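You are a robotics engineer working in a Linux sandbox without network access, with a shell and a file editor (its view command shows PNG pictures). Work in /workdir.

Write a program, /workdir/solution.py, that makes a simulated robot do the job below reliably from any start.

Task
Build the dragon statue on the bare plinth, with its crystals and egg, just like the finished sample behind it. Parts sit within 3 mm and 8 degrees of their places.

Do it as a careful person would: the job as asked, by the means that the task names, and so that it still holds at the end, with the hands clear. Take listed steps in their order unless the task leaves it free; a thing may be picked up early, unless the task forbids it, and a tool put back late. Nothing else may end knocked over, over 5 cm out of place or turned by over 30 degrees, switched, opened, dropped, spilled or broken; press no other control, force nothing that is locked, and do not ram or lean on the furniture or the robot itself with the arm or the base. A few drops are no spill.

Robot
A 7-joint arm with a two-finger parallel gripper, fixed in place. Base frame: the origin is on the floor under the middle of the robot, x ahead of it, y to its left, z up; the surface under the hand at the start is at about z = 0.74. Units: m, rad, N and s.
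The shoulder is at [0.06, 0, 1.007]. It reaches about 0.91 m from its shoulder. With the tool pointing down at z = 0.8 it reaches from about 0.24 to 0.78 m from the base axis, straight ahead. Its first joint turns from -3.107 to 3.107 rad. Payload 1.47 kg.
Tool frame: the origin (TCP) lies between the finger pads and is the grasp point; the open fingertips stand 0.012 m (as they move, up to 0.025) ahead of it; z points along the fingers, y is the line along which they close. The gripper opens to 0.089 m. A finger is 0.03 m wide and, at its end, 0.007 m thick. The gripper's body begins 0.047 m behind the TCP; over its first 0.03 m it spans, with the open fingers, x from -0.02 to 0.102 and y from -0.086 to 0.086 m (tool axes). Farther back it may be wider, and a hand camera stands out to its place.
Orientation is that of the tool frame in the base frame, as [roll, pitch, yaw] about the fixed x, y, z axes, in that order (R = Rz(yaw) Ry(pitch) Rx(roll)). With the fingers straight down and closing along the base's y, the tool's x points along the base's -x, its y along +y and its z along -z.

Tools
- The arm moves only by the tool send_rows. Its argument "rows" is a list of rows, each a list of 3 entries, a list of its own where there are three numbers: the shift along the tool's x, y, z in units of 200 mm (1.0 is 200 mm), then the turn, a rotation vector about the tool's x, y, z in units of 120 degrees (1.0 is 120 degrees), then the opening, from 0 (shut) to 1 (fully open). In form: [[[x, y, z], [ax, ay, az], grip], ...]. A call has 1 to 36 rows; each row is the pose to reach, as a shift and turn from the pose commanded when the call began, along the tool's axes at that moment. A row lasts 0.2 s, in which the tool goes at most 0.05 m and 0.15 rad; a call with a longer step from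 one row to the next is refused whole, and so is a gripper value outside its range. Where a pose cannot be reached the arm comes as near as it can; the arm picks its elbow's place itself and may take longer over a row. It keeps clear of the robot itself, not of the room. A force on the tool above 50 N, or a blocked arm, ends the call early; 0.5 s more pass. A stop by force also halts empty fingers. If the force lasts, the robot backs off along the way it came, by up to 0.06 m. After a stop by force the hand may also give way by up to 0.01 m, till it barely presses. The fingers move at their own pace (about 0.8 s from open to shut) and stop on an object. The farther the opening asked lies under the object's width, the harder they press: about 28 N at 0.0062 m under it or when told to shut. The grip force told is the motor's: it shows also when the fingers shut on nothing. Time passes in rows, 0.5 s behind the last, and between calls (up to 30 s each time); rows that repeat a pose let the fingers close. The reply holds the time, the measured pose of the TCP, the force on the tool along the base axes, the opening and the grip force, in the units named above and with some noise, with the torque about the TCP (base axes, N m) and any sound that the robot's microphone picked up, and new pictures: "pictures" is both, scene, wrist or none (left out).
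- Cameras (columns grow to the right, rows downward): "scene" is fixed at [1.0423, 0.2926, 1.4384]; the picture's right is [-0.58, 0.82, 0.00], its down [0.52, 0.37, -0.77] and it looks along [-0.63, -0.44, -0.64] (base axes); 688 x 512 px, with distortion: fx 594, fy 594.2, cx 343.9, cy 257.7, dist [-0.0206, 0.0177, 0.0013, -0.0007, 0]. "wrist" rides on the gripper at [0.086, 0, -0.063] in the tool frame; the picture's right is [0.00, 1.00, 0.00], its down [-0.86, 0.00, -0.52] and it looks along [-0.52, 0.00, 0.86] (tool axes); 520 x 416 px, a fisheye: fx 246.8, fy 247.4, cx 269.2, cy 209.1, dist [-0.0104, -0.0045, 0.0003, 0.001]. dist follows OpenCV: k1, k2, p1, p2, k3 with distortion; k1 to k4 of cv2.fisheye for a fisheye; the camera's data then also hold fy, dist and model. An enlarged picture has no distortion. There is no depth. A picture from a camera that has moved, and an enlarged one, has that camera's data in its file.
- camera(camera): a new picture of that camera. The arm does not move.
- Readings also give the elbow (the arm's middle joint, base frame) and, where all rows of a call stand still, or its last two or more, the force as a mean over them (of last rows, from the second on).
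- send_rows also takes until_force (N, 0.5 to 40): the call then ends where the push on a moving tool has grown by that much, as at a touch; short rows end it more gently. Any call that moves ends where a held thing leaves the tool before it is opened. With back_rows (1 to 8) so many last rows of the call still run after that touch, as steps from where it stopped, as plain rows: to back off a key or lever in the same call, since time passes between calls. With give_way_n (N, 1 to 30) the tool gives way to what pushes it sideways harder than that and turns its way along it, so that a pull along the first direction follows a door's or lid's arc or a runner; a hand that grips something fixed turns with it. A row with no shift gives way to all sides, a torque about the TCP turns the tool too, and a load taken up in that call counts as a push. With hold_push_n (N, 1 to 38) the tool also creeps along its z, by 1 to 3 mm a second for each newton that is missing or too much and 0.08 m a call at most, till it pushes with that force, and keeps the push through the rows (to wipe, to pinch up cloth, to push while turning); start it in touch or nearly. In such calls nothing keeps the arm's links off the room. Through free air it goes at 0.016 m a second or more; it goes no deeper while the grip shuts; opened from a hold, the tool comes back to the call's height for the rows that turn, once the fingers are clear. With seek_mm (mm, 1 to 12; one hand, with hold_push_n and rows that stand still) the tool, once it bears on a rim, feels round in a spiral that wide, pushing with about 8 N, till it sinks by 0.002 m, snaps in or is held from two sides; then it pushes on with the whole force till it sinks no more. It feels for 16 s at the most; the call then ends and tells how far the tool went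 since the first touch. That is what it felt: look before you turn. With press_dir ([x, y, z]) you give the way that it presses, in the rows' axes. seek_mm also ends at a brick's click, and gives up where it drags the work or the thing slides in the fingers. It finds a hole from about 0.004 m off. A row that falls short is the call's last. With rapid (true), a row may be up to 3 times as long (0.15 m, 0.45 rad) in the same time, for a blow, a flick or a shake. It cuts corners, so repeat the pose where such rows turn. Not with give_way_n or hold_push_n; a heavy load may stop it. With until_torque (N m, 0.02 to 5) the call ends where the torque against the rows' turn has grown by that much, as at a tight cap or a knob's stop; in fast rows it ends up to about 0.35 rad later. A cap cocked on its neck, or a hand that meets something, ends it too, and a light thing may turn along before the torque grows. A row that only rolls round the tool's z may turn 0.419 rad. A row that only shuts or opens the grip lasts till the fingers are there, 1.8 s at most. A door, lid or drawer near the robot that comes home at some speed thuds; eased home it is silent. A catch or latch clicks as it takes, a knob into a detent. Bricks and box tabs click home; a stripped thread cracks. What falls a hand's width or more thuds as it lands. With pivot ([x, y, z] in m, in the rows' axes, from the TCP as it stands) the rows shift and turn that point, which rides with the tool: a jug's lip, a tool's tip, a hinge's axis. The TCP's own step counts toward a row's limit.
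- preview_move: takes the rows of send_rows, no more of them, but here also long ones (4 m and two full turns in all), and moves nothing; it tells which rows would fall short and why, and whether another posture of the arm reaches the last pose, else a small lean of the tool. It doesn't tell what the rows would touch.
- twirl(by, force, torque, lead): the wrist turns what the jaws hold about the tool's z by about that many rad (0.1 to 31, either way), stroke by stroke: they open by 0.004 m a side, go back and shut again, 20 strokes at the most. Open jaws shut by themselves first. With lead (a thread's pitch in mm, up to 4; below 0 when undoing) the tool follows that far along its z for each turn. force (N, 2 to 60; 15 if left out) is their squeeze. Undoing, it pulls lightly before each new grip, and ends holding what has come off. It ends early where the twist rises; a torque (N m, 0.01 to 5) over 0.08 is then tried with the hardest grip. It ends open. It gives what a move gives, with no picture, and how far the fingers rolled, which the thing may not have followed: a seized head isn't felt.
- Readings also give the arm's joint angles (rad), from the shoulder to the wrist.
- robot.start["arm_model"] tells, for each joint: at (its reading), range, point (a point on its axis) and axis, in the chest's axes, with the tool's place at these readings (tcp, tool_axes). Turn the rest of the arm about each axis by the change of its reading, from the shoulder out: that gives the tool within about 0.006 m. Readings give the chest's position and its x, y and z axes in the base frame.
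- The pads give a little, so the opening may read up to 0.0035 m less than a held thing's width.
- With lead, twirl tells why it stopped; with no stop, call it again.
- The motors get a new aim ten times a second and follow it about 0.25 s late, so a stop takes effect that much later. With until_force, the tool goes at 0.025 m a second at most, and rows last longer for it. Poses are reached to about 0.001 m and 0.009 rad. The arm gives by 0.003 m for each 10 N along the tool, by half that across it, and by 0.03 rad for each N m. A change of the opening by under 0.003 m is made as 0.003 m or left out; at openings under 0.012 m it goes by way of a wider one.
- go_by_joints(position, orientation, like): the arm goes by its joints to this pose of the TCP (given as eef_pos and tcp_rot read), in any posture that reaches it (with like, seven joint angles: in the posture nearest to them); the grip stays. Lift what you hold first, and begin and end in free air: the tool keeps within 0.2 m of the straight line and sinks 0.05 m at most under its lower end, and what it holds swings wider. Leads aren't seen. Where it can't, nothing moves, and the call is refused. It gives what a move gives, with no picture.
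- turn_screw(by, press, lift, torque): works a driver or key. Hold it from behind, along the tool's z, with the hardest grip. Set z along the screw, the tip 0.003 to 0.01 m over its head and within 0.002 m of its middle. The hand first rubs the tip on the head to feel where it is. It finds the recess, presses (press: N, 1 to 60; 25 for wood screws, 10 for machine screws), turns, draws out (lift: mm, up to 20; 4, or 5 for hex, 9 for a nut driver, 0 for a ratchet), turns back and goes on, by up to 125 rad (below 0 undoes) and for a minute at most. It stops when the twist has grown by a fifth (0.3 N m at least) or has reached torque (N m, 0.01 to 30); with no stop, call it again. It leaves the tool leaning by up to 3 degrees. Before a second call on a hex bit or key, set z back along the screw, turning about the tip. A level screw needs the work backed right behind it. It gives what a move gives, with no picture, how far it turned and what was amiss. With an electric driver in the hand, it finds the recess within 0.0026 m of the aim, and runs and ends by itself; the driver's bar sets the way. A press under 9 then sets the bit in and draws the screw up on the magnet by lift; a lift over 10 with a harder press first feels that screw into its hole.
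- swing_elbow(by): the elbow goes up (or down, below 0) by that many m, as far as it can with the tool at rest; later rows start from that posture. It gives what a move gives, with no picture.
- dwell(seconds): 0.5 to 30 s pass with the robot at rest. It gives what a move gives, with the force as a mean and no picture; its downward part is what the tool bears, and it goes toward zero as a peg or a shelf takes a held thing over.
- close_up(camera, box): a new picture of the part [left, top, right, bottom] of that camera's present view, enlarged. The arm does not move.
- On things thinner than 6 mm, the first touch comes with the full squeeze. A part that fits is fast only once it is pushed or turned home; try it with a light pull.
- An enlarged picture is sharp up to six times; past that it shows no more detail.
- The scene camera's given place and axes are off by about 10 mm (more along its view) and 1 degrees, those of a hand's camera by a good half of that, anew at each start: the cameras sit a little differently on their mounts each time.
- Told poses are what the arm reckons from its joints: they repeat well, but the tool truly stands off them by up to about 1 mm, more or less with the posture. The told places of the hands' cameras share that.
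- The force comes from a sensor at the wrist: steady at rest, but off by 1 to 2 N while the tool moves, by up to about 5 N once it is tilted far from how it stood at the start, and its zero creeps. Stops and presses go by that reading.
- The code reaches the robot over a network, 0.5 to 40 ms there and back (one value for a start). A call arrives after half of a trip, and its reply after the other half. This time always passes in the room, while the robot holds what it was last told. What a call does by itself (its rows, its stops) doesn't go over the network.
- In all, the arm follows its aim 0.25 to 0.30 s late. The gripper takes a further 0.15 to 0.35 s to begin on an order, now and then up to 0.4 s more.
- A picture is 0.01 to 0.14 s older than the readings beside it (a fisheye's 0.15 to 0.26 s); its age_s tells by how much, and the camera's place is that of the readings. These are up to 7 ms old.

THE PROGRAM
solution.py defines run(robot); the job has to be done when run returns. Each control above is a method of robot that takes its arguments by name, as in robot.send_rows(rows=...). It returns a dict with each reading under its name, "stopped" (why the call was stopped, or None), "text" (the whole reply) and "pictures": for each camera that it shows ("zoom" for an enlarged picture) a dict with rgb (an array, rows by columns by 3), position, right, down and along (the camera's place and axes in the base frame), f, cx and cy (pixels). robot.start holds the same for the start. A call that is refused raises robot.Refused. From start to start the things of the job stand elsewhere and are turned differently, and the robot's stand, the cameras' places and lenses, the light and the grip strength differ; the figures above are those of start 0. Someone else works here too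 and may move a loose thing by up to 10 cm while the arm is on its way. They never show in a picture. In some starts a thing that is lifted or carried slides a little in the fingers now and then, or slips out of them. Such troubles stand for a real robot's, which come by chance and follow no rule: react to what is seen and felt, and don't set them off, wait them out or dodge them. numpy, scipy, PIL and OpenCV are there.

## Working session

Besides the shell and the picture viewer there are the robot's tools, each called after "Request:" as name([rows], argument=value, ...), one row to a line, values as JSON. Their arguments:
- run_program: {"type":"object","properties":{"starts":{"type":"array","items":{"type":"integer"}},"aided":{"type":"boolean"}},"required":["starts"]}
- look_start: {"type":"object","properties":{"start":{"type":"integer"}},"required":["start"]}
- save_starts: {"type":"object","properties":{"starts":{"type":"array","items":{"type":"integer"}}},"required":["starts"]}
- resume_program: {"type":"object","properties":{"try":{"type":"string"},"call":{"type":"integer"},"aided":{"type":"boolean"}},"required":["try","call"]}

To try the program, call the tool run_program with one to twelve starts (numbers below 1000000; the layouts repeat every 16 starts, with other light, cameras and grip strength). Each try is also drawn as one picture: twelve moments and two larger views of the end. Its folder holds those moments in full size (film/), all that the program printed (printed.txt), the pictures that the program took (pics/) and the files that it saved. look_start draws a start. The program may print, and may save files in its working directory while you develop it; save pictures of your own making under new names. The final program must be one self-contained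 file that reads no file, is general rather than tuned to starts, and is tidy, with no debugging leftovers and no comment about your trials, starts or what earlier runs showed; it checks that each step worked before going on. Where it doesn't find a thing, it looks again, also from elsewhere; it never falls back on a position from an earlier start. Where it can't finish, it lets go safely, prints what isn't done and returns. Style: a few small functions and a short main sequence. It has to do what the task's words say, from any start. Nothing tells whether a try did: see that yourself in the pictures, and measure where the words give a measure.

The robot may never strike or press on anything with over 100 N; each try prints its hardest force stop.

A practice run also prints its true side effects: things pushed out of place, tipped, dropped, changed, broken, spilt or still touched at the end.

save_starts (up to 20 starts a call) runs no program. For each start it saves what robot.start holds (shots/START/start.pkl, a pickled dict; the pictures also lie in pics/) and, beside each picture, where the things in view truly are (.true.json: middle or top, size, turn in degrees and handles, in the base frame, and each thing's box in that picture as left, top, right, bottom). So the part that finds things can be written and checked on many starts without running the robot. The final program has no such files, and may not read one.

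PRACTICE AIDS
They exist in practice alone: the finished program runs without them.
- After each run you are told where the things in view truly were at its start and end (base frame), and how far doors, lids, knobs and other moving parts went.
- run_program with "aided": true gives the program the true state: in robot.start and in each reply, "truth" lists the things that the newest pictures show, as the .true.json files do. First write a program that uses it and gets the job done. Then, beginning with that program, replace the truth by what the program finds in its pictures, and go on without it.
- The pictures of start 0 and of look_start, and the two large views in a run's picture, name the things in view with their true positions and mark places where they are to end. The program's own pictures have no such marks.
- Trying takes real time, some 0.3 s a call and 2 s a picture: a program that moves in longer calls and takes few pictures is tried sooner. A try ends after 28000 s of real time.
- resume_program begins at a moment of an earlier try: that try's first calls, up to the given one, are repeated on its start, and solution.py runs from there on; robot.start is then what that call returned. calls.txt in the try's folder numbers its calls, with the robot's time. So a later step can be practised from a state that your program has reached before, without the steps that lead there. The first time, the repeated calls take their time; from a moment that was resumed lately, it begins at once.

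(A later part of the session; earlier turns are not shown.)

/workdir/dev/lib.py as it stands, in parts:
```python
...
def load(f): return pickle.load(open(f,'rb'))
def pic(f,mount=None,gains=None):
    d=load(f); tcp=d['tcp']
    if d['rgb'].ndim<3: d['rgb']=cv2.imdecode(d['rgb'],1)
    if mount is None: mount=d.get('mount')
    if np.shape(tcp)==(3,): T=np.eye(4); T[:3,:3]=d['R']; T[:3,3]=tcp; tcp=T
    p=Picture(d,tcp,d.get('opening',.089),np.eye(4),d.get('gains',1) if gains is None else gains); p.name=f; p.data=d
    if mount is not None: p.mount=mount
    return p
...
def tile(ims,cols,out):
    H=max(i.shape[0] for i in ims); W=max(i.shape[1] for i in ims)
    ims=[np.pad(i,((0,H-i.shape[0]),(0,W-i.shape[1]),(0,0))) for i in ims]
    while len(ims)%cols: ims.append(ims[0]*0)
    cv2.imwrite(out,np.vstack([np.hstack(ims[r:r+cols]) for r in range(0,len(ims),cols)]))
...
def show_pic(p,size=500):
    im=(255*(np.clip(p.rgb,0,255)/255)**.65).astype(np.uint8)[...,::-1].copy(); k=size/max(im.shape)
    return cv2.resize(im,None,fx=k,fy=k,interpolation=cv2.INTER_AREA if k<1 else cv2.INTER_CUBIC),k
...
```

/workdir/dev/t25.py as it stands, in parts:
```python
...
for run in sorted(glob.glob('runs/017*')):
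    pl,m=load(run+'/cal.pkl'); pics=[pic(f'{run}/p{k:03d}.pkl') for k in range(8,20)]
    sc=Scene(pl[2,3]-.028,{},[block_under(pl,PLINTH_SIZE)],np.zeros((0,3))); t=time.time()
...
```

```bash
cd /workdir && cat src/f_arm.py src/g_find.py
```

```text
# ---------------------------------------------------------------- the arm

CAMERA_AT = np.array([0.086, 0, -0.063])
SHORT = "the arm fell short"


def glide(start, goal, step, turn_step):
    """Poses from start to goal, turning the way round that the last joint can take."""
    spin = bearing(goal) - bearing(start) - roll_of(goal) + roll_of(start)
    shift, lean = goal[:3, 3] - start[:3, 3], lean_of(goal) - lean_of(start)
    count = int(np.ceil(max(norm(shift) / step, np.hypot(spin, norm(lean)) / turn_step, 1)))
    return [within_reach(pose(start[:3, 3] + k * shift, lean_of(start) + k * lean) @ hand((0, 0, 0), yaw_of(start) + k * spin))
            for k in np.arange(1, count + 1) / count]


class Arm:
    """Moves the robot by poses in the base frame; `aim` is the pose last commanded."""

    def __init__(self, robot):
        self.robot, self.width, self.mount, self.gains = robot, MAX_OPENING, np.eye(4), np.ones(3)
        self.note(robot.start)
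        self.aim = self.tcp
        wrist = robot.start["pictures"]["wrist"]
        self.lens, self.seat = wrist, inv(self.tcp) @ Picture(wrist, self.tcp, self.opening, self.mount).told

    def note(self, reply):
        self.tcp = pose(reply["eef_pos"], Rotation.from_euler("xyz", reply["tcp_rot"]).as_rotvec())
        self.force, self.opening, self.joints = np.array(reply["ft_force"]), reply["opening"], reply["joint angles"]
        return reply["stopped"]

    def send(self, path, **options):
        steps = [inv(self.aim) @ T for T in path]
        rows = [[(T[:3, 3] / 0.2).tolist(), (turn_of(T) / (120 * DEG)).tolist(), self.width / MAX_OPENING] for T in steps]
        reply = self.robot.send_rows(rows=rows, **options)
        stop = self.note(reply) or (SHORT if "out of reach" in reply["text"] else None)
        way, self.aim = unit(path[-1][:3, 3] - self.aim[:3, 3]), path[-1]
        if stop and "on the row's line" in stop:
            self.aim = shifted(self.aim, way * (way @ (self.tcp - self.aim)[:3, 3]))
        if stop and (apart(self.aim, self.tcp)[0] > 4 * MM or "on the row's line" not in stop):
            self.aim = self.tcp
        return stop

    def follow(self, path, **options):
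        """Goes through the poses; returns why it stopped on the way, if it did."""
        for k in range(0, len(path), 36):
            if stop := self.send(path[k:k + 36], **options):
                return stop
        return None

    def move(self, goal, step=0.035, **options):
        return self.follow(glide(self.aim, goal, step, 0.1), **options)

    def jump(self, goal):
        goal = within_reach(goal)
        like = [bearing(goal), 0.2, 0.0, 1.7, 0.0, 1.24, np.clip(roll_of(goal), -3, 3)]
        stop = self.note(self.robot.go_by_joints(position=goal[:3, 3].tolist(), like=np.array(like).tolist(),
                                                 orientation=Rotation.from_matrix(goal[:3, :3]).as_euler("xyz").tolist()))
        self.aim = self.tcp if stop else goal
        return stop

    def travel(self, goal, scene, load=None):
        """Goes up, across and down to the goal: low by rows where that works, else high by the joints."""
        ceiling = scene.points[:, 2].max() + 0.13 + (0 if load is None else norm(load, axis=1).max())
        twisted = abs(self.joints[2]) > 0.9 or abs(self.joints[6] - roll_of(self.aim)) > 1.2
        steep = max(norm(lean_of(self.aim)), norm(lean_of(goal))) > 32 * DEG and apart(self.aim, goal)[1] > 15 * DEG
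        stop = SHORT if twisted or steep else self.follow(self.low_way(goal, scene, load, ceiling))
        if stop != SHORT:
            return stop
        return self.move(at_height(self.aim, max(ceiling, self.aim[2, 3]))) or self.jump(at_height(goal, max(ceiling, goal[2, 3]))) or self.move(goal)

    def low_way(self, goal, scene, load, ceiling):
        """The poses on the lowest way to the goal that clears the scene."""
        steps = (0.04, 0.12) if load is None else (0.03, 0.08)
        for level in np.r_[np.arange(min(self.aim[2, 3], goal[2, 3]), ceiling, 0.015), ceiling]:
            start, end = (at_height(T, max(level, T[2, 3])) for T in (self.aim, goal))
            across = glide(start, end, *steps)
            if all(scene.clearance(T, max(self.width, self.opening), load) > 0.018 for T in across[:-1]):
                break
        return glide(self.aim, start, *steps) + across + glide(end, goal, *steps)

    def trim(self, goal):
        """Takes out the little by which the tool has come to rest beside the goal."""
        self.rest()
        self.move(shifted(self.aim, (goal - self.tcp)[:3, 3]))
        self.rest()

    def grip(self, width):
        self.width = float(np.clip(width, 0, MAX_OPENING))
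        self.send([self.aim])

    def rest(self):
        self.note(self.robot.dwell(seconds=0.5))

    def photograph(self, centre=None, radius=None):
        """A picture of the hand camera at rest: the whole view, or enlarged round a ball."""
        self.rest()
        box = None
        if centre is not None:
            local = apply(inv(self.tcp @ self.seat @ self.mount), centre)
            u = pixels(self.lens, local + radius * GLOBE)
            box = np.clip([u.min(0), u.max(0)], 0, self.lens["rgb"].shape[1::-1]).astype(int)
        if box is None or np.ptp(box, axis=0).min() < 30 or np.ptp(box, axis=0).max() > 330:
            data = self.robot.camera(camera="wrist")["pictures"]["wrist"]
        else:
            data = self.robot.close_up(camera="wrist", box=box.ravel().tolist())["pictures"]["zoom"]
        return Picture(data, self.tcp, self.opening, self.mount, self.gains)


def aimed(target, distance, yaw, tilt, pitch):
    """The pose of the tool in which the hand camera sees the target `pitch` off the fingers' direction."""
    turned = hand((0, 0, 0), yaw, tilt)
    return shifted(turned, target - apply(turned, CAMERA_AT + distance * np.array([-np.sin(pitch), 0, np.cos(pitch)])))


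def viewpoints(target, scene, distance, count, worth=lambda T: 1):
    """Poses of the tool from which the hand camera sees the target from well-spread directions."""
    options = []
    for yaw in np.arange(0, 360, 30) * DEG:
        for tilt, pitch in np.radians([(0, 25), (15, 15), (-12, 33), (-25, 33), (28, 10)]):
            for extra in (0, 0.04, 0.08):
                T = aimed(target, distance + extra, yaw, tilt, pitch)
                if spare_reach(T) > 0 and abs(roll_of(T)) < MAX_ROLL and scene.clearance(T, MAX_OPENING) > 0.025:
                    options.append((T, unit(target - apply(T, CAMERA_AT))))
                    break
    if len(options) < count:
        raise Trouble("there is no place to look from")
    poses, sights = map(np.array, zip(*options))
    values, spread, chosen = np.array([worth(T) for T in poses]), 1 + sights[:, 2] / 2, []
    for _ in range(count):
        chosen.append(np.argmax(values * spread))
        spread = norm(sights[:, None] - sights[chosen], axis=2).min(1)
    return list(poses[chosen])


def tour(arm, scene, poses, centre=None, radius=None):
    """Takes a picture from each of the poses, the nearest first."""
    pictures, arm.width = [], MAX_OPENING
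    while poses:
        T = poses.pop(np.argmin([abs(roll_of(T) - roll_of(arm.aim)) + 3 * apart(T, arm.aim)[0] for T in poses]))
        if not arm.travel(T, scene):
            pictures.append(arm.photograph(centre, radius))
    return pictures


# ---------------------------------------------------------------- finding the plinth and the parts

TABLE, STATUE_HEIGHT = 0.74, 0.21
SURE = 0.55
TINTS, UNSEEN = {"red": 0.32, "blue": 0.27, "green": 0.2, "gold": 0.3}, 255
SKY = Scene(TABLE + STATUE_HEIGHT, {}, {}, np.array([[0.5, 0, TABLE + STATUE_HEIGHT]]))


def find_plinth(arm):
    """Looks over the table till the bare plinth is found; returns its pose and calibrates the hand camera on it."""
    for x, y in [(0.58, -0.1), (0.56, 0.2), (0.5, -0.4), (0.42, 0.0)]:
        centre = np.array([x, y, TABLE + (BOARD_SIZE[2] + PLINTH_SIZE[2]) * MM])
        for overview in tour(arm, SKY, [aimed(centre, 0.4, np.arctan2(y, x), 15 * DEG, 15 * DEG)]):
            score, guess = match_plinth(overview, centre, 0.24, np.arange(0, 360, 5) * DEG, 3 * MM)
            if score < 0.3:
                continue
            pictures = tour(arm, SKY, viewpoints(guess[:3, 3], SKY, 0.3, 6), guess[:3, 3], 0.135)
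            yaws = heading(guess) + np.r_[-6:7:2, 174:187:2] * DEG
            _, guess = max((match_plinth(picture, guess[:3, 3], 0.03, yaws, 1.5 * MM) for picture in pictures), key=lambda match: match[0])
            plinth, mount, share = calibrate(pictures, guess)
            if share > 0.6:
                arm.mount, arm.gains = mount, colour_gains(pictures, plinth)
                return plinth
    raise Trouble("the bare plinth was not found")


def colour_map(picture, scene):
    """For each pixel the number of its colour in TINTS, counted from 1; 0 for none, UNSEEN for what is known already."""
    labels = np.max([number * (tint(picture.rgb, colour) > TINTS[colour]) for number, colour in enumerate(TINTS, 1)], axis=0).astype(np.uint8)
    known = np.zeros_like(labels)
    u = picture.project(scene.things).round().astype(int)
    u = u[((u >= 0) & (u < known.shape[::-1])).all(1)]
    known[u[:, 1], u[:, 0]] = UNSEEN
    known[picture.rgb.max(2) < 4] = UNSEEN
    return np.maximum(cv2.dilate(labels, np.ones((2, 2))), cv2.dilate(known, np.ones((5, 5))))


def carve(pictures, scene, low, high, pitch):
    """The lumps of new things in a box of space, as (colour, points): places that show one colour from nearly all sides."""
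    maps = [colour_map(picture, scene) for picture in pictures]
    heights = np.arange(low[2], high[2], pitch)
    floor = lattice(low, [*high[:2], low[2]], pitch)[:, :, 0]
    volume = np.zeros((len(heights), *floor.shape[:2]), np.uint8)
    for layer, z in zip(volume, heights - low[2]):
        votes = np.array([cv2.remap(labels, picture.project(floor + z * UP), None, cv2.INTER_NEAREST, borderValue=UNSEEN)
                          for picture, labels in zip(pictures, maps)])
        hits = np.array([(votes == number).sum(0) for number in range(1, len(TINTS) + 1)])
        likely = hits.max(0) >= np.maximum(3, (votes == 0).sum(0))
        against = (votes[:, likely] == 0) & ~np.array([hidden(picture, floor[likely] + z * UP, scene) for picture in pictures])
        layer[likely] = (1 + hits[:, likely].argmax(0)) * (hits[:, likely].max(0) > 3 * against.sum(0))
    lumps = []
    for number, colour in enumerate(TINTS, 1):
        labels, count = ndimage.label(ndimage.binary_dilation(volume == number))
        lumps += [(colour, np.argwhere((labels == k) & (volume == number))[:, [1, 2, 0]] * pitch + low) for k in range(1, count + 1)]
    return [(colour, points) for colour, points in lumps if len(points) * pitch ** 3 > 1500 * MM ** 3]


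def guesses(part, lump, turns):
    """Poses that put the part on the lump, one for each turn, and how badly each covers it."""
    own, seen = part.inside - part.centre_of_mass, lump - lump.mean(0)
    own_few, seen_few = (points[np.random.default_rng(0).choice(len(points), 120)] for points in (own, seen))
    costs = cKDTree(seen).query(own_few @ turns.transpose(0, 2, 1))[0].mean(1) + cKDTree(own).query(seen_few @ turns)[0].mean(1)
    poses = np.tile(np.eye(4), (len(turns), 1, 1))
    poses[:, :3, :3], poses[:, :3, 3] = turns, lump.mean(0) - turns @ part.centre_of_mass
    return poses, costs


def quarter_turns(T, count=4):
    return [T @ upright((0, 0, 0), k * 90 * DEG) for k in range(count)]


def best_fit(part, guesses, pictures, scene, **options):
    return max((fit(part, T, pictures, scene, **options) for T in guesses), key=lambda result: result[1])


def overview(arm, plinth):
    """Pictures of the whole board and of what stands behind it, and the box of space that they cover."""
    pictures = []
    for x, y, count in [(-0.22, 0.02, 5), (0.22, 0.02, 5), (0.12, -0.22, 2)]:
        pictures += tour(arm, SKY, viewpoints(apply(plinth, [x, y, 0]), SKY, 0.3, count))
    box = apply(plinth, [[-0.42, -0.38, -0.024], [0.42, 0.22, 0.18]])
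    return pictures, box.min(0), box.max(0)


def survey(arm, plinth):
    """The scene with each part on its stand, square to the plinth; what stands off the board is clutter."""
    board = plinth @ pose(np.array([*BOARD_MIDDLE, -PLINTH_SIZE[2]]) * MM)
    scene = Scene(board[2, 3] - BOARD_SIZE[2] * MM, {}, {}, np.zeros((0, 3)))
    scene = scene.with_block("board", board, BOARD_SIZE).with_block("plinth", plinth, PLINTH_SIZE)
    pictures, low, high = overview(arm, plinth)
    lumps, around = [], []
    for colour, lump in carve(pictures, scene, low, high, 4 * MM):
        on_board = (abs(apply(inv(board), lump.mean(0))[:2]) < np.array(BOARD_SIZE[:2]) / 2 * MM).all()
        (lumps if on_board else around).append((colour, lump))
    turns, parts = np.array(quarter_turns(plinth))[:, :3, :3], list(KIT.values())
    costs = np.array([[guesses(part, lump, turns)[1].min() + (colour != part.colour) for colour, lump in lumps] for part in parts])
    for i, k in zip(*linear_sum_assignment(costs)):
        if costs[i, k] < 1:
            ways = [at_height(T, board[2, 3] + STAND_SIZE[2] * MM) for T in guesses(parts[i], lumps[k][1], turns[:4 // parts[i].symmetry])[0]]
            T, _ = best_fit(parts[i], ways, pictures, scene, slack=(20, 20, 1, 0, 0, 0), reaches=(6, 4, 3))
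            scene = scene.with_part(parts[i].name, T).with_block(parts[i].name, T)
    return scene.with_clutter(*(lump[::3] for _, lump in around))


def measure_plinth(arm, scene, plinth):
    """Measures the plinth and calibrates the hand camera once more, from near by."""
    pictures = tour(arm, scene, viewpoints(plinth[:3, 3], scene, 0.19, 8), plinth[:3, 3], 0.125)
    better, mount, share = calibrate(pictures, plinth)
    if share > 0.6:
        plinth, arm.mount = better, mount
    return plinth


def in_view(points, eye, others):
    """The share of the points that show against no part."""
    centre = points.mean(0)
    sketch = Sketch(eye, centre, norm(points - centre, axis=1).max(), 60)
    sketch.draw_parts(others.poses)
    return 1 - sketch.covered(points).mean()


def look_at(arm, others, points, count):
    """Close pictures of the thing that these points lie on."""
    scene, centre = others.with_clutter(points), (points.min(0) + points.max(0)) / 2
    radius = norm(points - centre, axis=1).max()
    poses = viewpoints(centre, scene, 0.15 + radius, count, lambda T: 0.1 + in_view(points[::5], apply(T, CAMERA_AT), others))
    return tour(arm, scene, poses, centre, radius + 0.012)


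def locate(arm, others, part, guess):
    """Measures the part's pose, trying each way that its peg can sit; also tells the share of its outline that agrees."""
    pictures = look_at(arm, others, apply(guess, part.surface), 3)
    return best_fit(part, quarter_turns(guess, 4 // part.symmetry), pictures, others, slack=(20, 20, 20, 15, 15, 5))


def identify(arm, others, part, lump):
    """Measures the pose of a part that lies anyhow where the lump is; also tells the share of its outline that agrees."""
    pictures = look_at(arm, others, lump, 6)
    low, high = lump.min(0) - 0.015, lump.max(0) + 0.015
    finer = [points for colour, points in carve(pictures, others, low, high, 2.5 * MM) if colour == part.colour]
    poses, costs = guesses(part, np.vstack(finer or [lump]), Rotation.random(4000, random_state=0).as_matrix())
    tried = []
    for T in poses[np.argsort(costs)]:
        if len(tried) < 30 and all(apart(T, other)[1] > 25 * DEG for other in tried):
            tried.append(T)
    rough = sorted((fit(part, T, pictures, others, reaches=(10, 7, 4)) for T in tried), key=lambda result: -result[1])
    return best_fit(part, [T for T, _ in rough[:6]], pictures, others, reaches=(6, 4, 3, 2, 1.5))


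def search(arm, others, part, near, plinth):
    """Looks for a lost part, first near a point and then all over the board."""
    for everywhere in (False, True):
        if everywhere:
            pictures, low, high = overview(arm, plinth)
        else:
            centre = np.r_[near[:2], plinth[2, 3]]
            pictures, low, high = tour(arm, SKY, viewpoints(centre, SKY, 0.26, 6)), centre - 0.17, centre + 0.17
        lumps = [lump for colour, lump in carve(pictures, others, np.r_[low[:2], others.floor + 2 * MM], high, 4 * MM) if colour == part.colour]
        for lump in sorted(lumps, key=len, reverse=True)[:4]:
            T, share = identify(arm, others, part, lump)
            if share > SURE:
                return T
    raise Trouble(f"the {part.name} was not found")
```

```bash
cd /workdir && cat src/h_hand.py dev/hooks.py dev/ex10.py dev/build.py
```

```text
# ---------------------------------------------------------------- choosing a grasp

PAD_AHEAD = 6 * MM


@dataclass
class Grasp:
    """The tool's pose in the part's frame, the part's width between the pads, and how unsure the hold is."""
    tool: np.ndarray
    width: float
    risk: float = 0


def under_pads(part, tool):
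    local = apply(inv(tool), part.surface)
    return local[(abs(local[:, 0]) < 15 * MM) & (abs(local[:, 2] - PAD_AHEAD) < 18 * MM)]


def proper_grasps(part):
    """Grasps from above at the part's grip, with the fingertips clear of what it stands on."""
    grasps = []
    for yaw in part.grip_yaw + np.arange(0, 360, 90 if part.symmetry == 4 else 180) * DEG:
        for tilt in np.arange(-35, 36, 2.5) * DEG:
            tool = hand(np.array(part.grip) * MM, yaw, tilt) @ pose((0, 0, -PAD_AHEAD))
            tool = at_height(tool, max(tool[2, 3], (25 * np.cos(tilt) + 15 * abs(np.sin(tilt)) + 2.5) * MM))
            grasps.append(Grasp(tool, 2 * abs(under_pads(part, tool)[:, 1]).max()))
    return grasps


def strain(T):
    """How awkward a pose of the tool is for the arm; infinite where it can't be had."""
    lean, roll = norm(lean_of(T)), abs(roll_of(T))
    if lean > MAX_LEAN or roll > MAX_ROLL + 0.2 or spare_reach(shifted(T, 0.04 * UP)) < 0:
        return np.inf
    return 4 * lean + 0.15 * roll + 10 * max(roll - MAX_ROLL, 0)


def crowding(part, T, grasp, others):
    """How tight it is for the hand on its way down to the part at T; infinite where it would touch something."""
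    way = [within_reach(shifted(T @ grasp.tool, rise * UP)) for rise in (0, 0.02, 0.04, 0.07, 0.1)]
    opening, own = grasp.width + 8 * MM, apply(T, part.surface)
    if min(others.clearance(tool, opening) for tool in way[:2]) < 1 * MM:
        return np.inf
    gap = min(min(hand_clearance(tool, opening, others.things), hand_clearance(tool, MAX_OPENING, own) + 4 * MM) for tool in way)
    return np.inf if gap < 1 * MM else max(10 - gap / MM, 0)


def plan(part, start, targets, grasps, others):
    """The best grasp and target for moving the part; targets are pairs of a pose and its cost."""
    options = [(strain(start @ grasp.tool) + strain(target @ grasp.tool) + grasp.risk + cost, grasp, target)
               for grasp in grasps if strain(start @ grasp.tool) < np.inf for target, cost in targets]
    best = (np.inf, None, None)
    for cost, grasp, target in sorted(options, key=lambda option: option[0])[:400]:
        if cost < best[0]:
            cost += max(crowding(part, T, grasp, others) for T in (start, target))
            best = min(best, (cost, grasp, target), key=lambda option: option[0])
    return best[1:]


# ---------------------------------------------------------------- picking and plugging in

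GIVE = np.array([0.15, 0.15, 0.25]) * MM
PROBES = [(0, 0), (2.5, 0), (-2.5, 0), (0, 2.5), (0, -2.5), (5, 0), (-5, 0), (2.5, 2.5), (-2.5, -2.5), (2.5, -2.5), (-2.5, 2.5)]


def relieve(arm, free):
    """Gives way to the force that has come on top of `free`."""
    arm.rest()
    arm.move(shifted(arm.aim, (arm.force - free) * GIVE))


def holding(arm):
    return arm.width == 0 and arm.opening > 3 * MM


def pick(arm, scene, part, grasp):
    """Takes the part and lifts it clear; tells whether it is in the fingers."""
    tool = scene.poses[part.name] @ grasp.tool
    arm.width = min(grasp.width + 14 * MM, MAX_OPENING)
    if arm.travel(shifted(tool, 0.05 * UP), scene) or arm.move(tool, until_force=6):
        return False
    arm.trim(tool)
    free = arm.force
    arm.grip(0)
    relieve(arm, free)
    if abs(arm.opening - grasp.width) > 8 * MM:
        return False
    return not arm.move(shifted(arm.aim, 0.025 * UP), step=7 * MM) and holding(arm)


def see_in_hand(arm, others, part, held):
    """Measures how the part sits in the hand, given its expected pose in the tool's frame."""
    picture = arm.photograph(apply(arm.tcp @ held, part.middle), part.radius + 0.01)
    pads = upright(apply(arm.tcp, PAD_AHEAD * UP), yaw_of(arm.tcp))
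    T, share = fit(part, arm.tcp @ held, [picture], others, slack=(2, 2, 15, 3, 15, 6), frame=pads)
    return inv(arm.tcp) @ T, share


def sink(arm, seat, free):
    """Lowers the peg, giving way to side forces, till it goes no deeper; returns how far it stays above its seat."""
    before = np.inf
    while holding(arm):
        arm.move(at_height(arm.aim, seat[2, 3] - 8 * MM), step=1 * MM, until_force=3)
        if not 0.3 * MM < before - arm.tcp[2, 3] or arm.tcp[2, 3] < seat[2, 3] - 5 * MM:
            break
        before = arm.tcp[2, 3]
        arm.move(shifted(arm.aim, -2 * MM * UP))
        relieve(arm, free)
    return arm.tcp[2, 3] - seat[2, 3]


def plug_in(arm, part, target, held):
    """Feels the peg into the socket at the target and presses it home; tells whether it went in."""
    seat, length = target @ inv(held), part.peg_length * MM
    level = upright((0, 0, 0), yaw_of(seat))
    for x, y in PROBES:
        above = shifted(seat, apply(level, [x * MM, y * MM, length + 5 * MM]))
        arm.move(above, step=0.01)
        arm.trim(above)
        free = arm.force
        left = sink(arm, seat, free)
        for twist in (3, -6) if 3 * MM < left < length - 1.5 * MM else ():
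            axis = pose(apply(arm.aim, held[:3, 3]))
            arm.move(axis @ upright((0, 0, 0), twist * DEG) @ inv(axis) @ arm.aim)
            if (left := sink(arm, seat, free)) < 3 * MM:
                break
        if not holding(arm):
            return False
        if left < 3 * MM:
            arm.move(shifted(arm.aim, -0.012 * UP), step=1 * MM, until_force=PRESS)
            relieve(arm, free)
            return True
        arm.move(at_height(arm.aim, seat[2, 3] + length + 5 * MM), step=5 * MM)
    return False


def release(arm):
    arm.grip(arm.opening + 8 * MM)
    arm.move(shifted(arm.aim, 0.05 * UP), step=0.015)


import pickle, builtins, time, traceback
np.set_printoptions(precision=1, suppress=True, linewidth=200)
STATE = {'n': 0, 'reply': None, 'truth': {}}
def log(*a): builtins.print('%6.1f' % STATE.get('t', 0), *a, file=open('log.txt', 'a'))
def tname(n): return {'left wing': 'left dragon wing', 'right wing': 'right dragon wing'}.get(n, n if 'crystal' in n else 'dragon ' + n)
class Spy:
    def __init__(self, robot): self._r = robot
    def __getattr__(self, k):
        v = getattr(self._r, k)
        if k in ('start', 'Refused'): return v
        def call(**kw):
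            r = v(**kw); STATE['reply'] = r; STATE['t'] = r.get('t', STATE.get('t', 0)); STATE['calls'] = STATE.get('calls', 0) + 1
            for t in r.get('truth') or []: STATE['truth'][t['name']] = dict(t, t=STATE['t'])
            if r.get('sound'): log('      SOUND', r['sound'])
            if r.get('stopped') and 'as much as was asked' not in r['stopped']: log('      STOP', k, r['stopped'][:150])
            return r
        return call
_photo = Arm.photograph
def photograph(self, centre=None, radius=None):
    p = _photo(self, centre, radius); STATE['n'] += 1; p.n = STATE['n']
    d = dict(p.lens, tcp=p.tcp, opening=p.opening, mount=p.mount, gains=self.gains, truth=STATE['reply'].get('truth'))
    d['rgb'] = cv2.imencode('.png', d['rgb'])[1]
    pickle.dump(d, open('p%03d.pkl' % STATE['n'], 'wb'))
    return p
Arm.photograph = photograph
def spy_on(name, show):
    f = globals()[name]
    def g(*a, **k):
        t = time.process_time(); r = f(*a, **k); s = show(r, *a, **k)
        if s: log(name, s, '(%.1fs)' % (time.process_time() - t))
        return r
    globals()[name] = g
spy_on('calibrate', lambda r, *a: f'{r[0][:3,3]/MM} {heading(r[0])/DEG:.2f} mount {r[1][:3,3]/MM} {turn_of(r[1])/DEG} share {r[2]:.2f}')
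spy_on('match_plinth', lambda r, p, c, span, *a: span > .1 and f'{r[0]:.2f} {r[1][:3,3]/MM} {heading(r[1])/DEG:.1f}')
_send = Arm.send
def send(self, path, **options):
    before = self.aim; stop = _send(self, path, **options)
    if stop == "the arm fell short":
        r = STATE['reply']
        log('      SHORT', 'from', before[:3, 3] / MM, 'roll %.2f' % roll_of(before), 'goal', path[-1][:3, 3] / MM, 'roll %.2f lean' % roll_of(path[-1]), lean_of(path[-1]) / DEG, 'spare %.0f' % (spare_reach(path[-1]) / MM),
            'at', self.tcp[:3, 3] / MM, 'roll %.2f' % roll_of(self.tcp), r['text'][:700].replace('\n', ' | '))
    return stop
Arm.send = send
PRESS = 25
def tr(name):
    t = STATE['truth'].get(tname(name))
    return t and (np.array(t['centre']) / MM, t['yaw'], t['tilt'], 'age %.0f' % (STATE['t'] - t['t']))
def show(T): return f'{T[:3,3]/MM} yaw {heading(T)/DEG:.1f} tip {T[:2,2]/DEG}'
_relieve = relieve
def relieve(arm, free):
    arm.rest(); f = arm.force - free; r = STATE['reply']
    log('      relieve F', f, 'Tq', np.array(r['ft_torque']) * 100, 'tcp-ref', (arm.tcp - STATE['ref'])[:3, 3] / MM, 'aim-tcp', (arm.aim - arm.tcp)[:3, 3] / MM, 'open %.1f' % (arm.opening / MM))
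    arm.move(shifted(arm.aim, f * GIVE))
spy_on('sink', lambda r, *a: '%.1f' % (r / MM))
REC = {}
_grip = Arm.grip
def grip(self, width):
    if width == 0:
        part = STATE['part']; shot = lambda: self.photograph(apply(STATE['T'], part.middle), part.radius + 0.01).n
        log('    before closing', (self.tcp - STATE['ref'])[:3, 3] / MM); a = shot(); _grip(self, width); STATE['rec'] = dict(open=a, shut=shot()); log('    shut', tr(part.name))
    else: _grip(self, width)
Arm.grip = grip
_travel = Arm.travel
def travel(self, goal, *a):
    s = _travel(self, goal, *a); q = np.array(self.joints)
    builtins.print('%.0f %.2f %.2f %.2f %.2f %.2f %.2f %.2f' % (STATE['t'], q[2], q[4], q[6], roll_of(self.aim), norm(lean_of(self.aim)), STATE['reply']['elbow'][2], q[0] - bearing(self.aim)), file=open('joints.txt', 'a'))
    return s
Arm.travel = travel
def run(robot):
    arm = Arm(Spy(robot))
    try:
        plinth = find_plinth(arm)
        scene = survey(arm, plinth)
        plinth = measure_plinth(arm, scene, plinth)
        pickle.dump((plinth, arm.mount), open('cal.pkl', 'wb'))
        for part in KIT.values():
            log('====', part.name, 'picture', STATE['n'] + 1)
            T, share = locate(arm, scene, part, plinth)
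            log('  on stand', show(T), '%.2f' % share, tr(part.name))
            T = squared(part, T, plinth); scene = scene.with_part(part.name, T); others = scene.without(part.name)
            goal = {**scene.poses, 'plinth': plinth}[part.parent] @ pose(np.array(part.socket) * MM)
            t = time.process_time()
            grasp, target = plan(part, T, [(goal, 0)], proper_grasps(part), others)
            log('  plan yaw %.0f lean %.0f width %.1f' % (yaw_of(T @ grasp.tool) / DEG, norm(lean_of(T @ grasp.tool)) / DEG, grasp.width / MM), '%.1fs' % (time.process_time() - t))
            STATE.update(ref=T @ grasp.tool, T=T, part=part)
            if not pick(arm, scene, part, grasp): log('NOT PICKED'); return
            held = inv(grasp.tool)
            arm.travel(shifted(target @ grasp.tool, (part.peg_length + 15) * MM * UP), others, apply(held, part.surface[::7]))
            if not holding(arm):
                log('LOST'); arm.move(shifted(arm.aim, .1 * UP)); return
            seen, share = see_in_hand(arm, others, part, held); REC[part.name] = dict(STATE['rec'], hover=STATE['n'], held=held, start=T, target=target, others=(others.poses, others.blocks))
            d = inv(held) @ seen
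            log('  in hand', d[:3, 3] / MM, turn_of(d) / DEG, '%.2f' % share, 'open %.1f' % (arm.opening / MM), 'est mid', apply(arm.tcp @ seen, part.middle) / MM, tr(part.name))
            seen = held; STATE['ref'] = target @ inv(seen)
            pickle.dump(REC, open('rec.pkl', 'wb'))
            if not plug_in(arm, part, target, seen): log('NOT IN'); return
            felt = arm.tcp @ seen; REC[part.name]['end'] = arm.tcp; pickle.dump(REC, open('rec.pkl', 'wb'))
            release(arm)
            scene = scene.with_part(part.name, target)
            T, share = locate(arm, scene, part, plinth)
            d = inv(target) @ T
            log('  placed', d[:3, 3] / MM, turn_of(d) / DEG, '%.2f' % share, 'felt', (inv(target) @ felt)[:3, 3] / MM, tr(part.name))
    except Exception:
        log(traceback.format_exc())
    arm.move(at_height(arm.aim, 1.08))
"""build.py [extra dev files...]  -> solution.py"""
import sys,glob
s=''.join(open(f).read() for f in sorted(glob.glob('/workdir/src/*.py'))).rstrip()+'\n'
for f in sys.argv[1:]: s+='\n\n'+open(f).read()
open('/workdir/solution.py','w').write(s); compile(s,'solution.py','exec'); print(len(s.split('\n')),'lines')
```

```bash
cd /workdir && cat dev/lib.py dev/t26.py dev/t23.py dev/t21.py; grep -n "def squared" -A8 dev/src_ctx4a/g_find.py; ls runs | tail -30
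```

```text
import pickle,glob,sys,os,time
from types import SimpleNamespace as NS
def src(*names):
    for n in names: exec(compile(open(f'/workdir/src/{n}.py').read(),n,'exec'),globals())
src(*[os.path.basename(f)[:-3] for f in sorted(glob.glob('/workdir/src/*.py'))])
np.set_printoptions(precision=2,suppress=True,linewidth=170)
def load(f): return pickle.load(open(f,'rb'))
def pic(f,mount=None,gains=None):
    d=load(f); tcp=d['tcp']
    if d['rgb'].ndim<3: d['rgb']=cv2.imdecode(d['rgb'],1)
    if mount is None: mount=d.get('mount')
    if np.shape(tcp)==(3,): T=np.eye(4); T[:3,:3]=d['R']; T[:3,3]=tcp; tcp=T
    p=Picture(d,tcp,d.get('opening',.089),np.eye(4),d.get('gains',1) if gains is None else gains); p.name=f; p.data=d
    if mount is not None: p.mount=mount
    return p
STANDS = {"head": (-20, 180, 90), "tail": (-90, -170, 90), "left wing": (95, 260, 90), "right wing": (50, -170, 90), "egg": (-110, 295, 90),
          "short crystal": (-10, 290, 90), "tall crystal": (-110, -290, 90), "neck": (-10, -270, 180), "body": (-105, 200, 90)}
def stands(plinth):
    B=plinth@upright((0,0,0),-np.pi/2)
    return {n:B@upright(np.array([x,y,-10])*MM,a*DEG) for n,(x,y,a) in STANDS.items()}
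SOCK={"tail":("plinth",(-66,-10,0)),"egg":("plinth",(12,46,0)),"short crystal":("plinth",(78,38,0)),"tall crystal":("plinth",(78,-38,0)),"body":("plinth",(0,-10,0)),
      "neck":("body",(21,0,74)),"right wing":("body",(-5,-12,74)),"left wing":("body",(-5,12,74)),"head":("neck",(8,0,50))}
def goals(plinth):
    g={'plinth':plinth}
    for n,(p,s) in SOCK.items(): g[n]=g[p]@pose(np.array(s)*MM)
    return g
def dataset(name,runs=None):
    """(picture, nominal pose, world) for every modelling view of the part"""
    out=[]; order=list(SOCK)
    for run,(pl,m) in load('/workdir/dev/sets.pkl').items():
        if runs and run[:3] not in runs: continue
        for f in sorted(glob.glob(f'/workdir/runs/{run}/{name.replace(" ","")}*.pkl')):
            w=stands(pl)
            if run.startswith('012'):
                g=goals(pl)
                for n in order[:order.index(name)+('_g' in f)]: w[n]=g[n]
            out.append((pic(f,m),w[name],scene_of(w,pl)))
    return out
def gridview(p,T,a,b,ra,rb,off=0,px=6):
    A,B=np.meshgrid(np.arange(ra[0],ra[1],1/px),np.arange(rb[1],rb[0],-1/px)); a,b=np.array(a,float),np.array(b,float)
    im=np.nan_to_num(p.sample(apply(T,(A[...,None]*a+B[...,None]*b+off*np.cross(a,b))*MM))); im=(255*(im/255)**.7).astype(np.uint8)[...,::-1].copy(); g=im.copy()
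    for v in range(-200,200,10):
        x=int(round((v-ra[0])*px)); y=int(round((rb[1]-v)*px))
        cv2.line(g,(x,0),(x,9999),(255,255,0) if v else (255,255,255),1); cv2.line(g,(0,y),(9999,y),(255,255,0) if v else (255,255,255),1)
    im=cv2.addWeighted(im,.75,g,.25,0)
    for v in range(-200,200,10):
        cv2.putText(im,str(v),(int((v-ra[0])*px)+1,im.shape[0]-3),0,.35,(0,255,255),1); cv2.putText(im,str(v),(1,int((rb[1]-v)*px)-2),0,.35,(0,255,255),1)
    d=apply(inv(T),p.camera[:3,3])*1000; cv2.putText(im,'%s cam %d %d %d'%(p.name.split('/')[-1][:-4],*d),(25,12),0,.4,(255,255,255),1)
    return im
def tile(ims,cols,out):
    H=max(i.shape[0] for i in ims); W=max(i.shape[1] for i in ims)
    ims=[np.pad(i,((0,H-i.shape[0]),(0,W-i.shape[1]),(0,0))) for i in ims]
    while len(ims)%cols: ims.append(ims[0]*0)
    cv2.imwrite(out,np.vstack([np.hstack(ims[r:r+cols]) for r in range(0,len(ims),cols)]))
def pickview(name,tag): return [d for d in dataset(name) if d[0].name.endswith(tag+'.pkl')][0][:2]
X,Y,Z=np.eye(3)

def scene_of(w,pl=None,seated=None):
    blocks={n:block_under(T,STAND_SIZE) for n,T in w.items() if abs(T[2,3]-.774)<.004}
    if pl is not None: blocks['plinth']=block_under(pl,PLINTH_SIZE); blocks['board']=block_under(pl@pose((0,.02,-.028)),BOARD_SIZE)
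    return Scene(.74,dict(w),blocks,np.zeros((0,3)))

def inhand(runs='017'):
    for run in sorted(glob.glob(f'/workdir/runs/{runs}*')):
        if not os.path.exists(run+'/rec.pkl'): continue
        for name,r in load(run+'/rec.pkl').items():
            r=NS(**r); r.run=run; r.name=name; r.part=KIT[name]; r.scene=Scene(.74,r.others[0],r.others[1] if isinstance(r.others[1],dict) else dict(enumerate(r.others[1])),np.zeros((0,3)))
            r.pic=lambda k,r=r: pic(f'{r.run}/p{getattr(r,k):03d}.pkl')
            yield r
def tname(n): return {'left wing': 'left dragon wing', 'right wing': 'right dragon wing'}.get(n, n if 'crystal' in n else 'dragon ' + n)
def truth_in(p,name): return ([t for t in p.data['truth'] if t['name']==tname(name)]+[None])[0]
def show_pic(p,size=500):
    im=(255*(np.clip(p.rgb,0,255)/255)**.65).astype(np.uint8)[...,::-1].copy(); k=size/max(im.shape)
    return cv2.resize(im,None,fx=k,fy=k,interpolation=cv2.INTER_AREA if k<1 else cv2.INTER_CUBIC),k
def dots(im,u,col):
    for x,y in u: cv2.circle(im,(int(x*8),int(y*8)),7,col,-1,cv2.LINE_AA,3)
from lib import *
import lib
for a in sys.argv[2:]:
    if '=' in a: setattr(lib,a.split('=')[0],eval(a.split('=')[1]))
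def contact(part,tool):
    u=under_pads(part,tool); return np.mean([u[s*u[:,1]>(s*u[:,1]).max()-.7*MM].mean(0) for s in (1,-1)],0)
SL=getattr(lib,'SL',(0.7,0.3,3,2.5,3,2)); RE=getattr(lib,'RE',(6,4,2.5,1.5,1.5))
R={}; ims=[]
for r in inhand():
    part=r.part; p0=r.pic('open'); t0=truth_in(p0,r.name); mid=apply(inv(r.start),t0['centre']); c=contact(part,inv(r.held)); row=[]
    for k in ('open','hover'):
        p=r.pic(k); G=p.tcp@r.held; F=upright(apply(p.tcp,c),yaw_of(p.tcp)); T,s=fit(part,G,[p],r.scene,slack=SL,frame=F,reaches=RE)
        t=truth_in(p,r.name); tip=[0,0,-part.peg_length*MM]; A=F[:3,:3].T
        row+=[A@(apply(T,tip)-apply(G,tip))/MM,A@turn_of(T@inv(G))/DEG,s]
    row+=[A@(t['centre']-apply(G,mid))/MM,A@(apply(T,mid)-apply(G,mid))/MM,t['yaw']+90,t['tilt']]
    R.setdefault(r.name,[]).append((r.run[-2:],*row))
np.set_printoptions(precision=1,sign=' ',floatmode='fixed')
for n,rows in R.items():
    rms=lambda k: np.sqrt((np.array([x[k] for x in rows])**2).mean(0))
    print('%-13s null tip'%n,rms(1),'rot',rms(2),'%.2f'%min(x[3] for x in rows),'| hover tip',rms(4),'rot',rms(5),'%.2f'%min(x[6] for x in rows),'mid err',np.sqrt((np.array([x[8]-x[7] for x in rows])**2).mean(0)))
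    if n.split()[0] in sys.argv[1]:
        for x in rows: print('    ',x[0],'tip',x[4],'rot',x[5],'%.2f'%x[6],'mid true',x[7],'est',x[8],'yaw',x[9],'tilt',x[10])
from lib import *
ims=[]
for r in inhand():
    if not r.run.endswith(sys.argv[1]): continue
    p=r.pic('hover'); im,k=show_pic(p); pts,_=outline(r.part,p.tcp@r.held,p,r.scene,2*MM); dots(im,(p.project(pts)+.5)*k-.5,(0,255,0)); ims.append(im)
tile(ims,3,'v/a.png')
from lib import *
for P in [(.69,-.19,.784),(.54,-.09,.784)]:
    pl=upright(P,np.pi/2); w=stands(pl); sc=scene_of(w,pl); g=goals(pl)
    for n,part in KIT.items():
        t=time.time(); o=sc.without(n); gr,tg=plan(part,w[n],[(g[n],0)],proper_grasps(part),o); t1=time.time()-t
        T=w[n]@gr.tool; s='%-14s yaw %4.0f lean %3.0f w %.1f crowd %.1f %.1f  %.1fs'%(n,yaw_of(T)/DEG,norm(lean_of(T))/DEG,gr.width/MM,crowding(part,w[n],gr,o),crowding(part,g[n],gr,o),t1)
        for T in (w[n],g[n]):
            sc=sc.with_part(n,T); t=time.time(); c=apply(T,part.middle)
            vs=viewpoints(c,sc,.15+part.radius,3,lambda tool:.1+in_view(part,T,apply(tool,CAMERA_AT),o))
            s+=' |'+' '.join('(%.0f %.0f %.0f %.1f)'%(np.arctan2(*(e:=apply(v,CAMERA_AT)-c)[1::-1])/DEG,np.arccos(unit(e)[2])/DEG,norm(e)/MM,in_view(part,T,e+c,o)) for v in vs)+' %.1fs'%(time.time()-t)
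        print(s)
131:def squared(part, T, plinth):
132-    """The pose set upright and square to the plinth, about the part's middle."""
133-    yaw = heading(plinth) + np.round(wrap(heading(T) - heading(plinth)) / (90 * DEG)) * 90 * DEG
134-    return upright(apply(T, part.centre_of_mass), yaw) @ pose(-part.centre_of_mass)
135-
136-
011_start22
011_start23
012_start12
012_start14
013_start32
014_start32
014_start33
014_start34
014_start35
014_start36
014_start37
014_start38
014_start39
015_start40
015_start41
015_start42
015_start43
015_start44
015_start45
015_start46
015_start47
016_start41
017_start40
017_start41
017_start42
017_start43
017_start44
017_start45
017_start46
017_start47
```

View /workdir/start0/pics/000_scene.png

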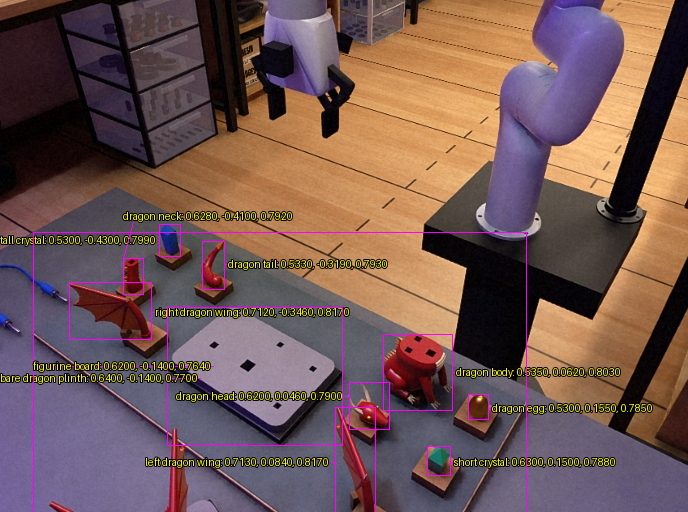

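```bash
cd /workdir && cat > dev/t27.py <<'E'
from lib import *
ims=[]
for run in sorted(glob.glob('/workdir/runs/017*')):
    pl,m=load(run+'/cal.pkl')
    for k in (18,19):
        p=pic(f'{run}/p{k:03d}.pkl'); im,s=show_pic(p,480)
        cv2.putText(im,run[-2:]+' %d'%k,(5,20),0,.6,(0,255,255),2); ims.append(im)
tile(ims,4,'v/a.png')
E
python3 dev/t27.py
```

```text
(no output)
```

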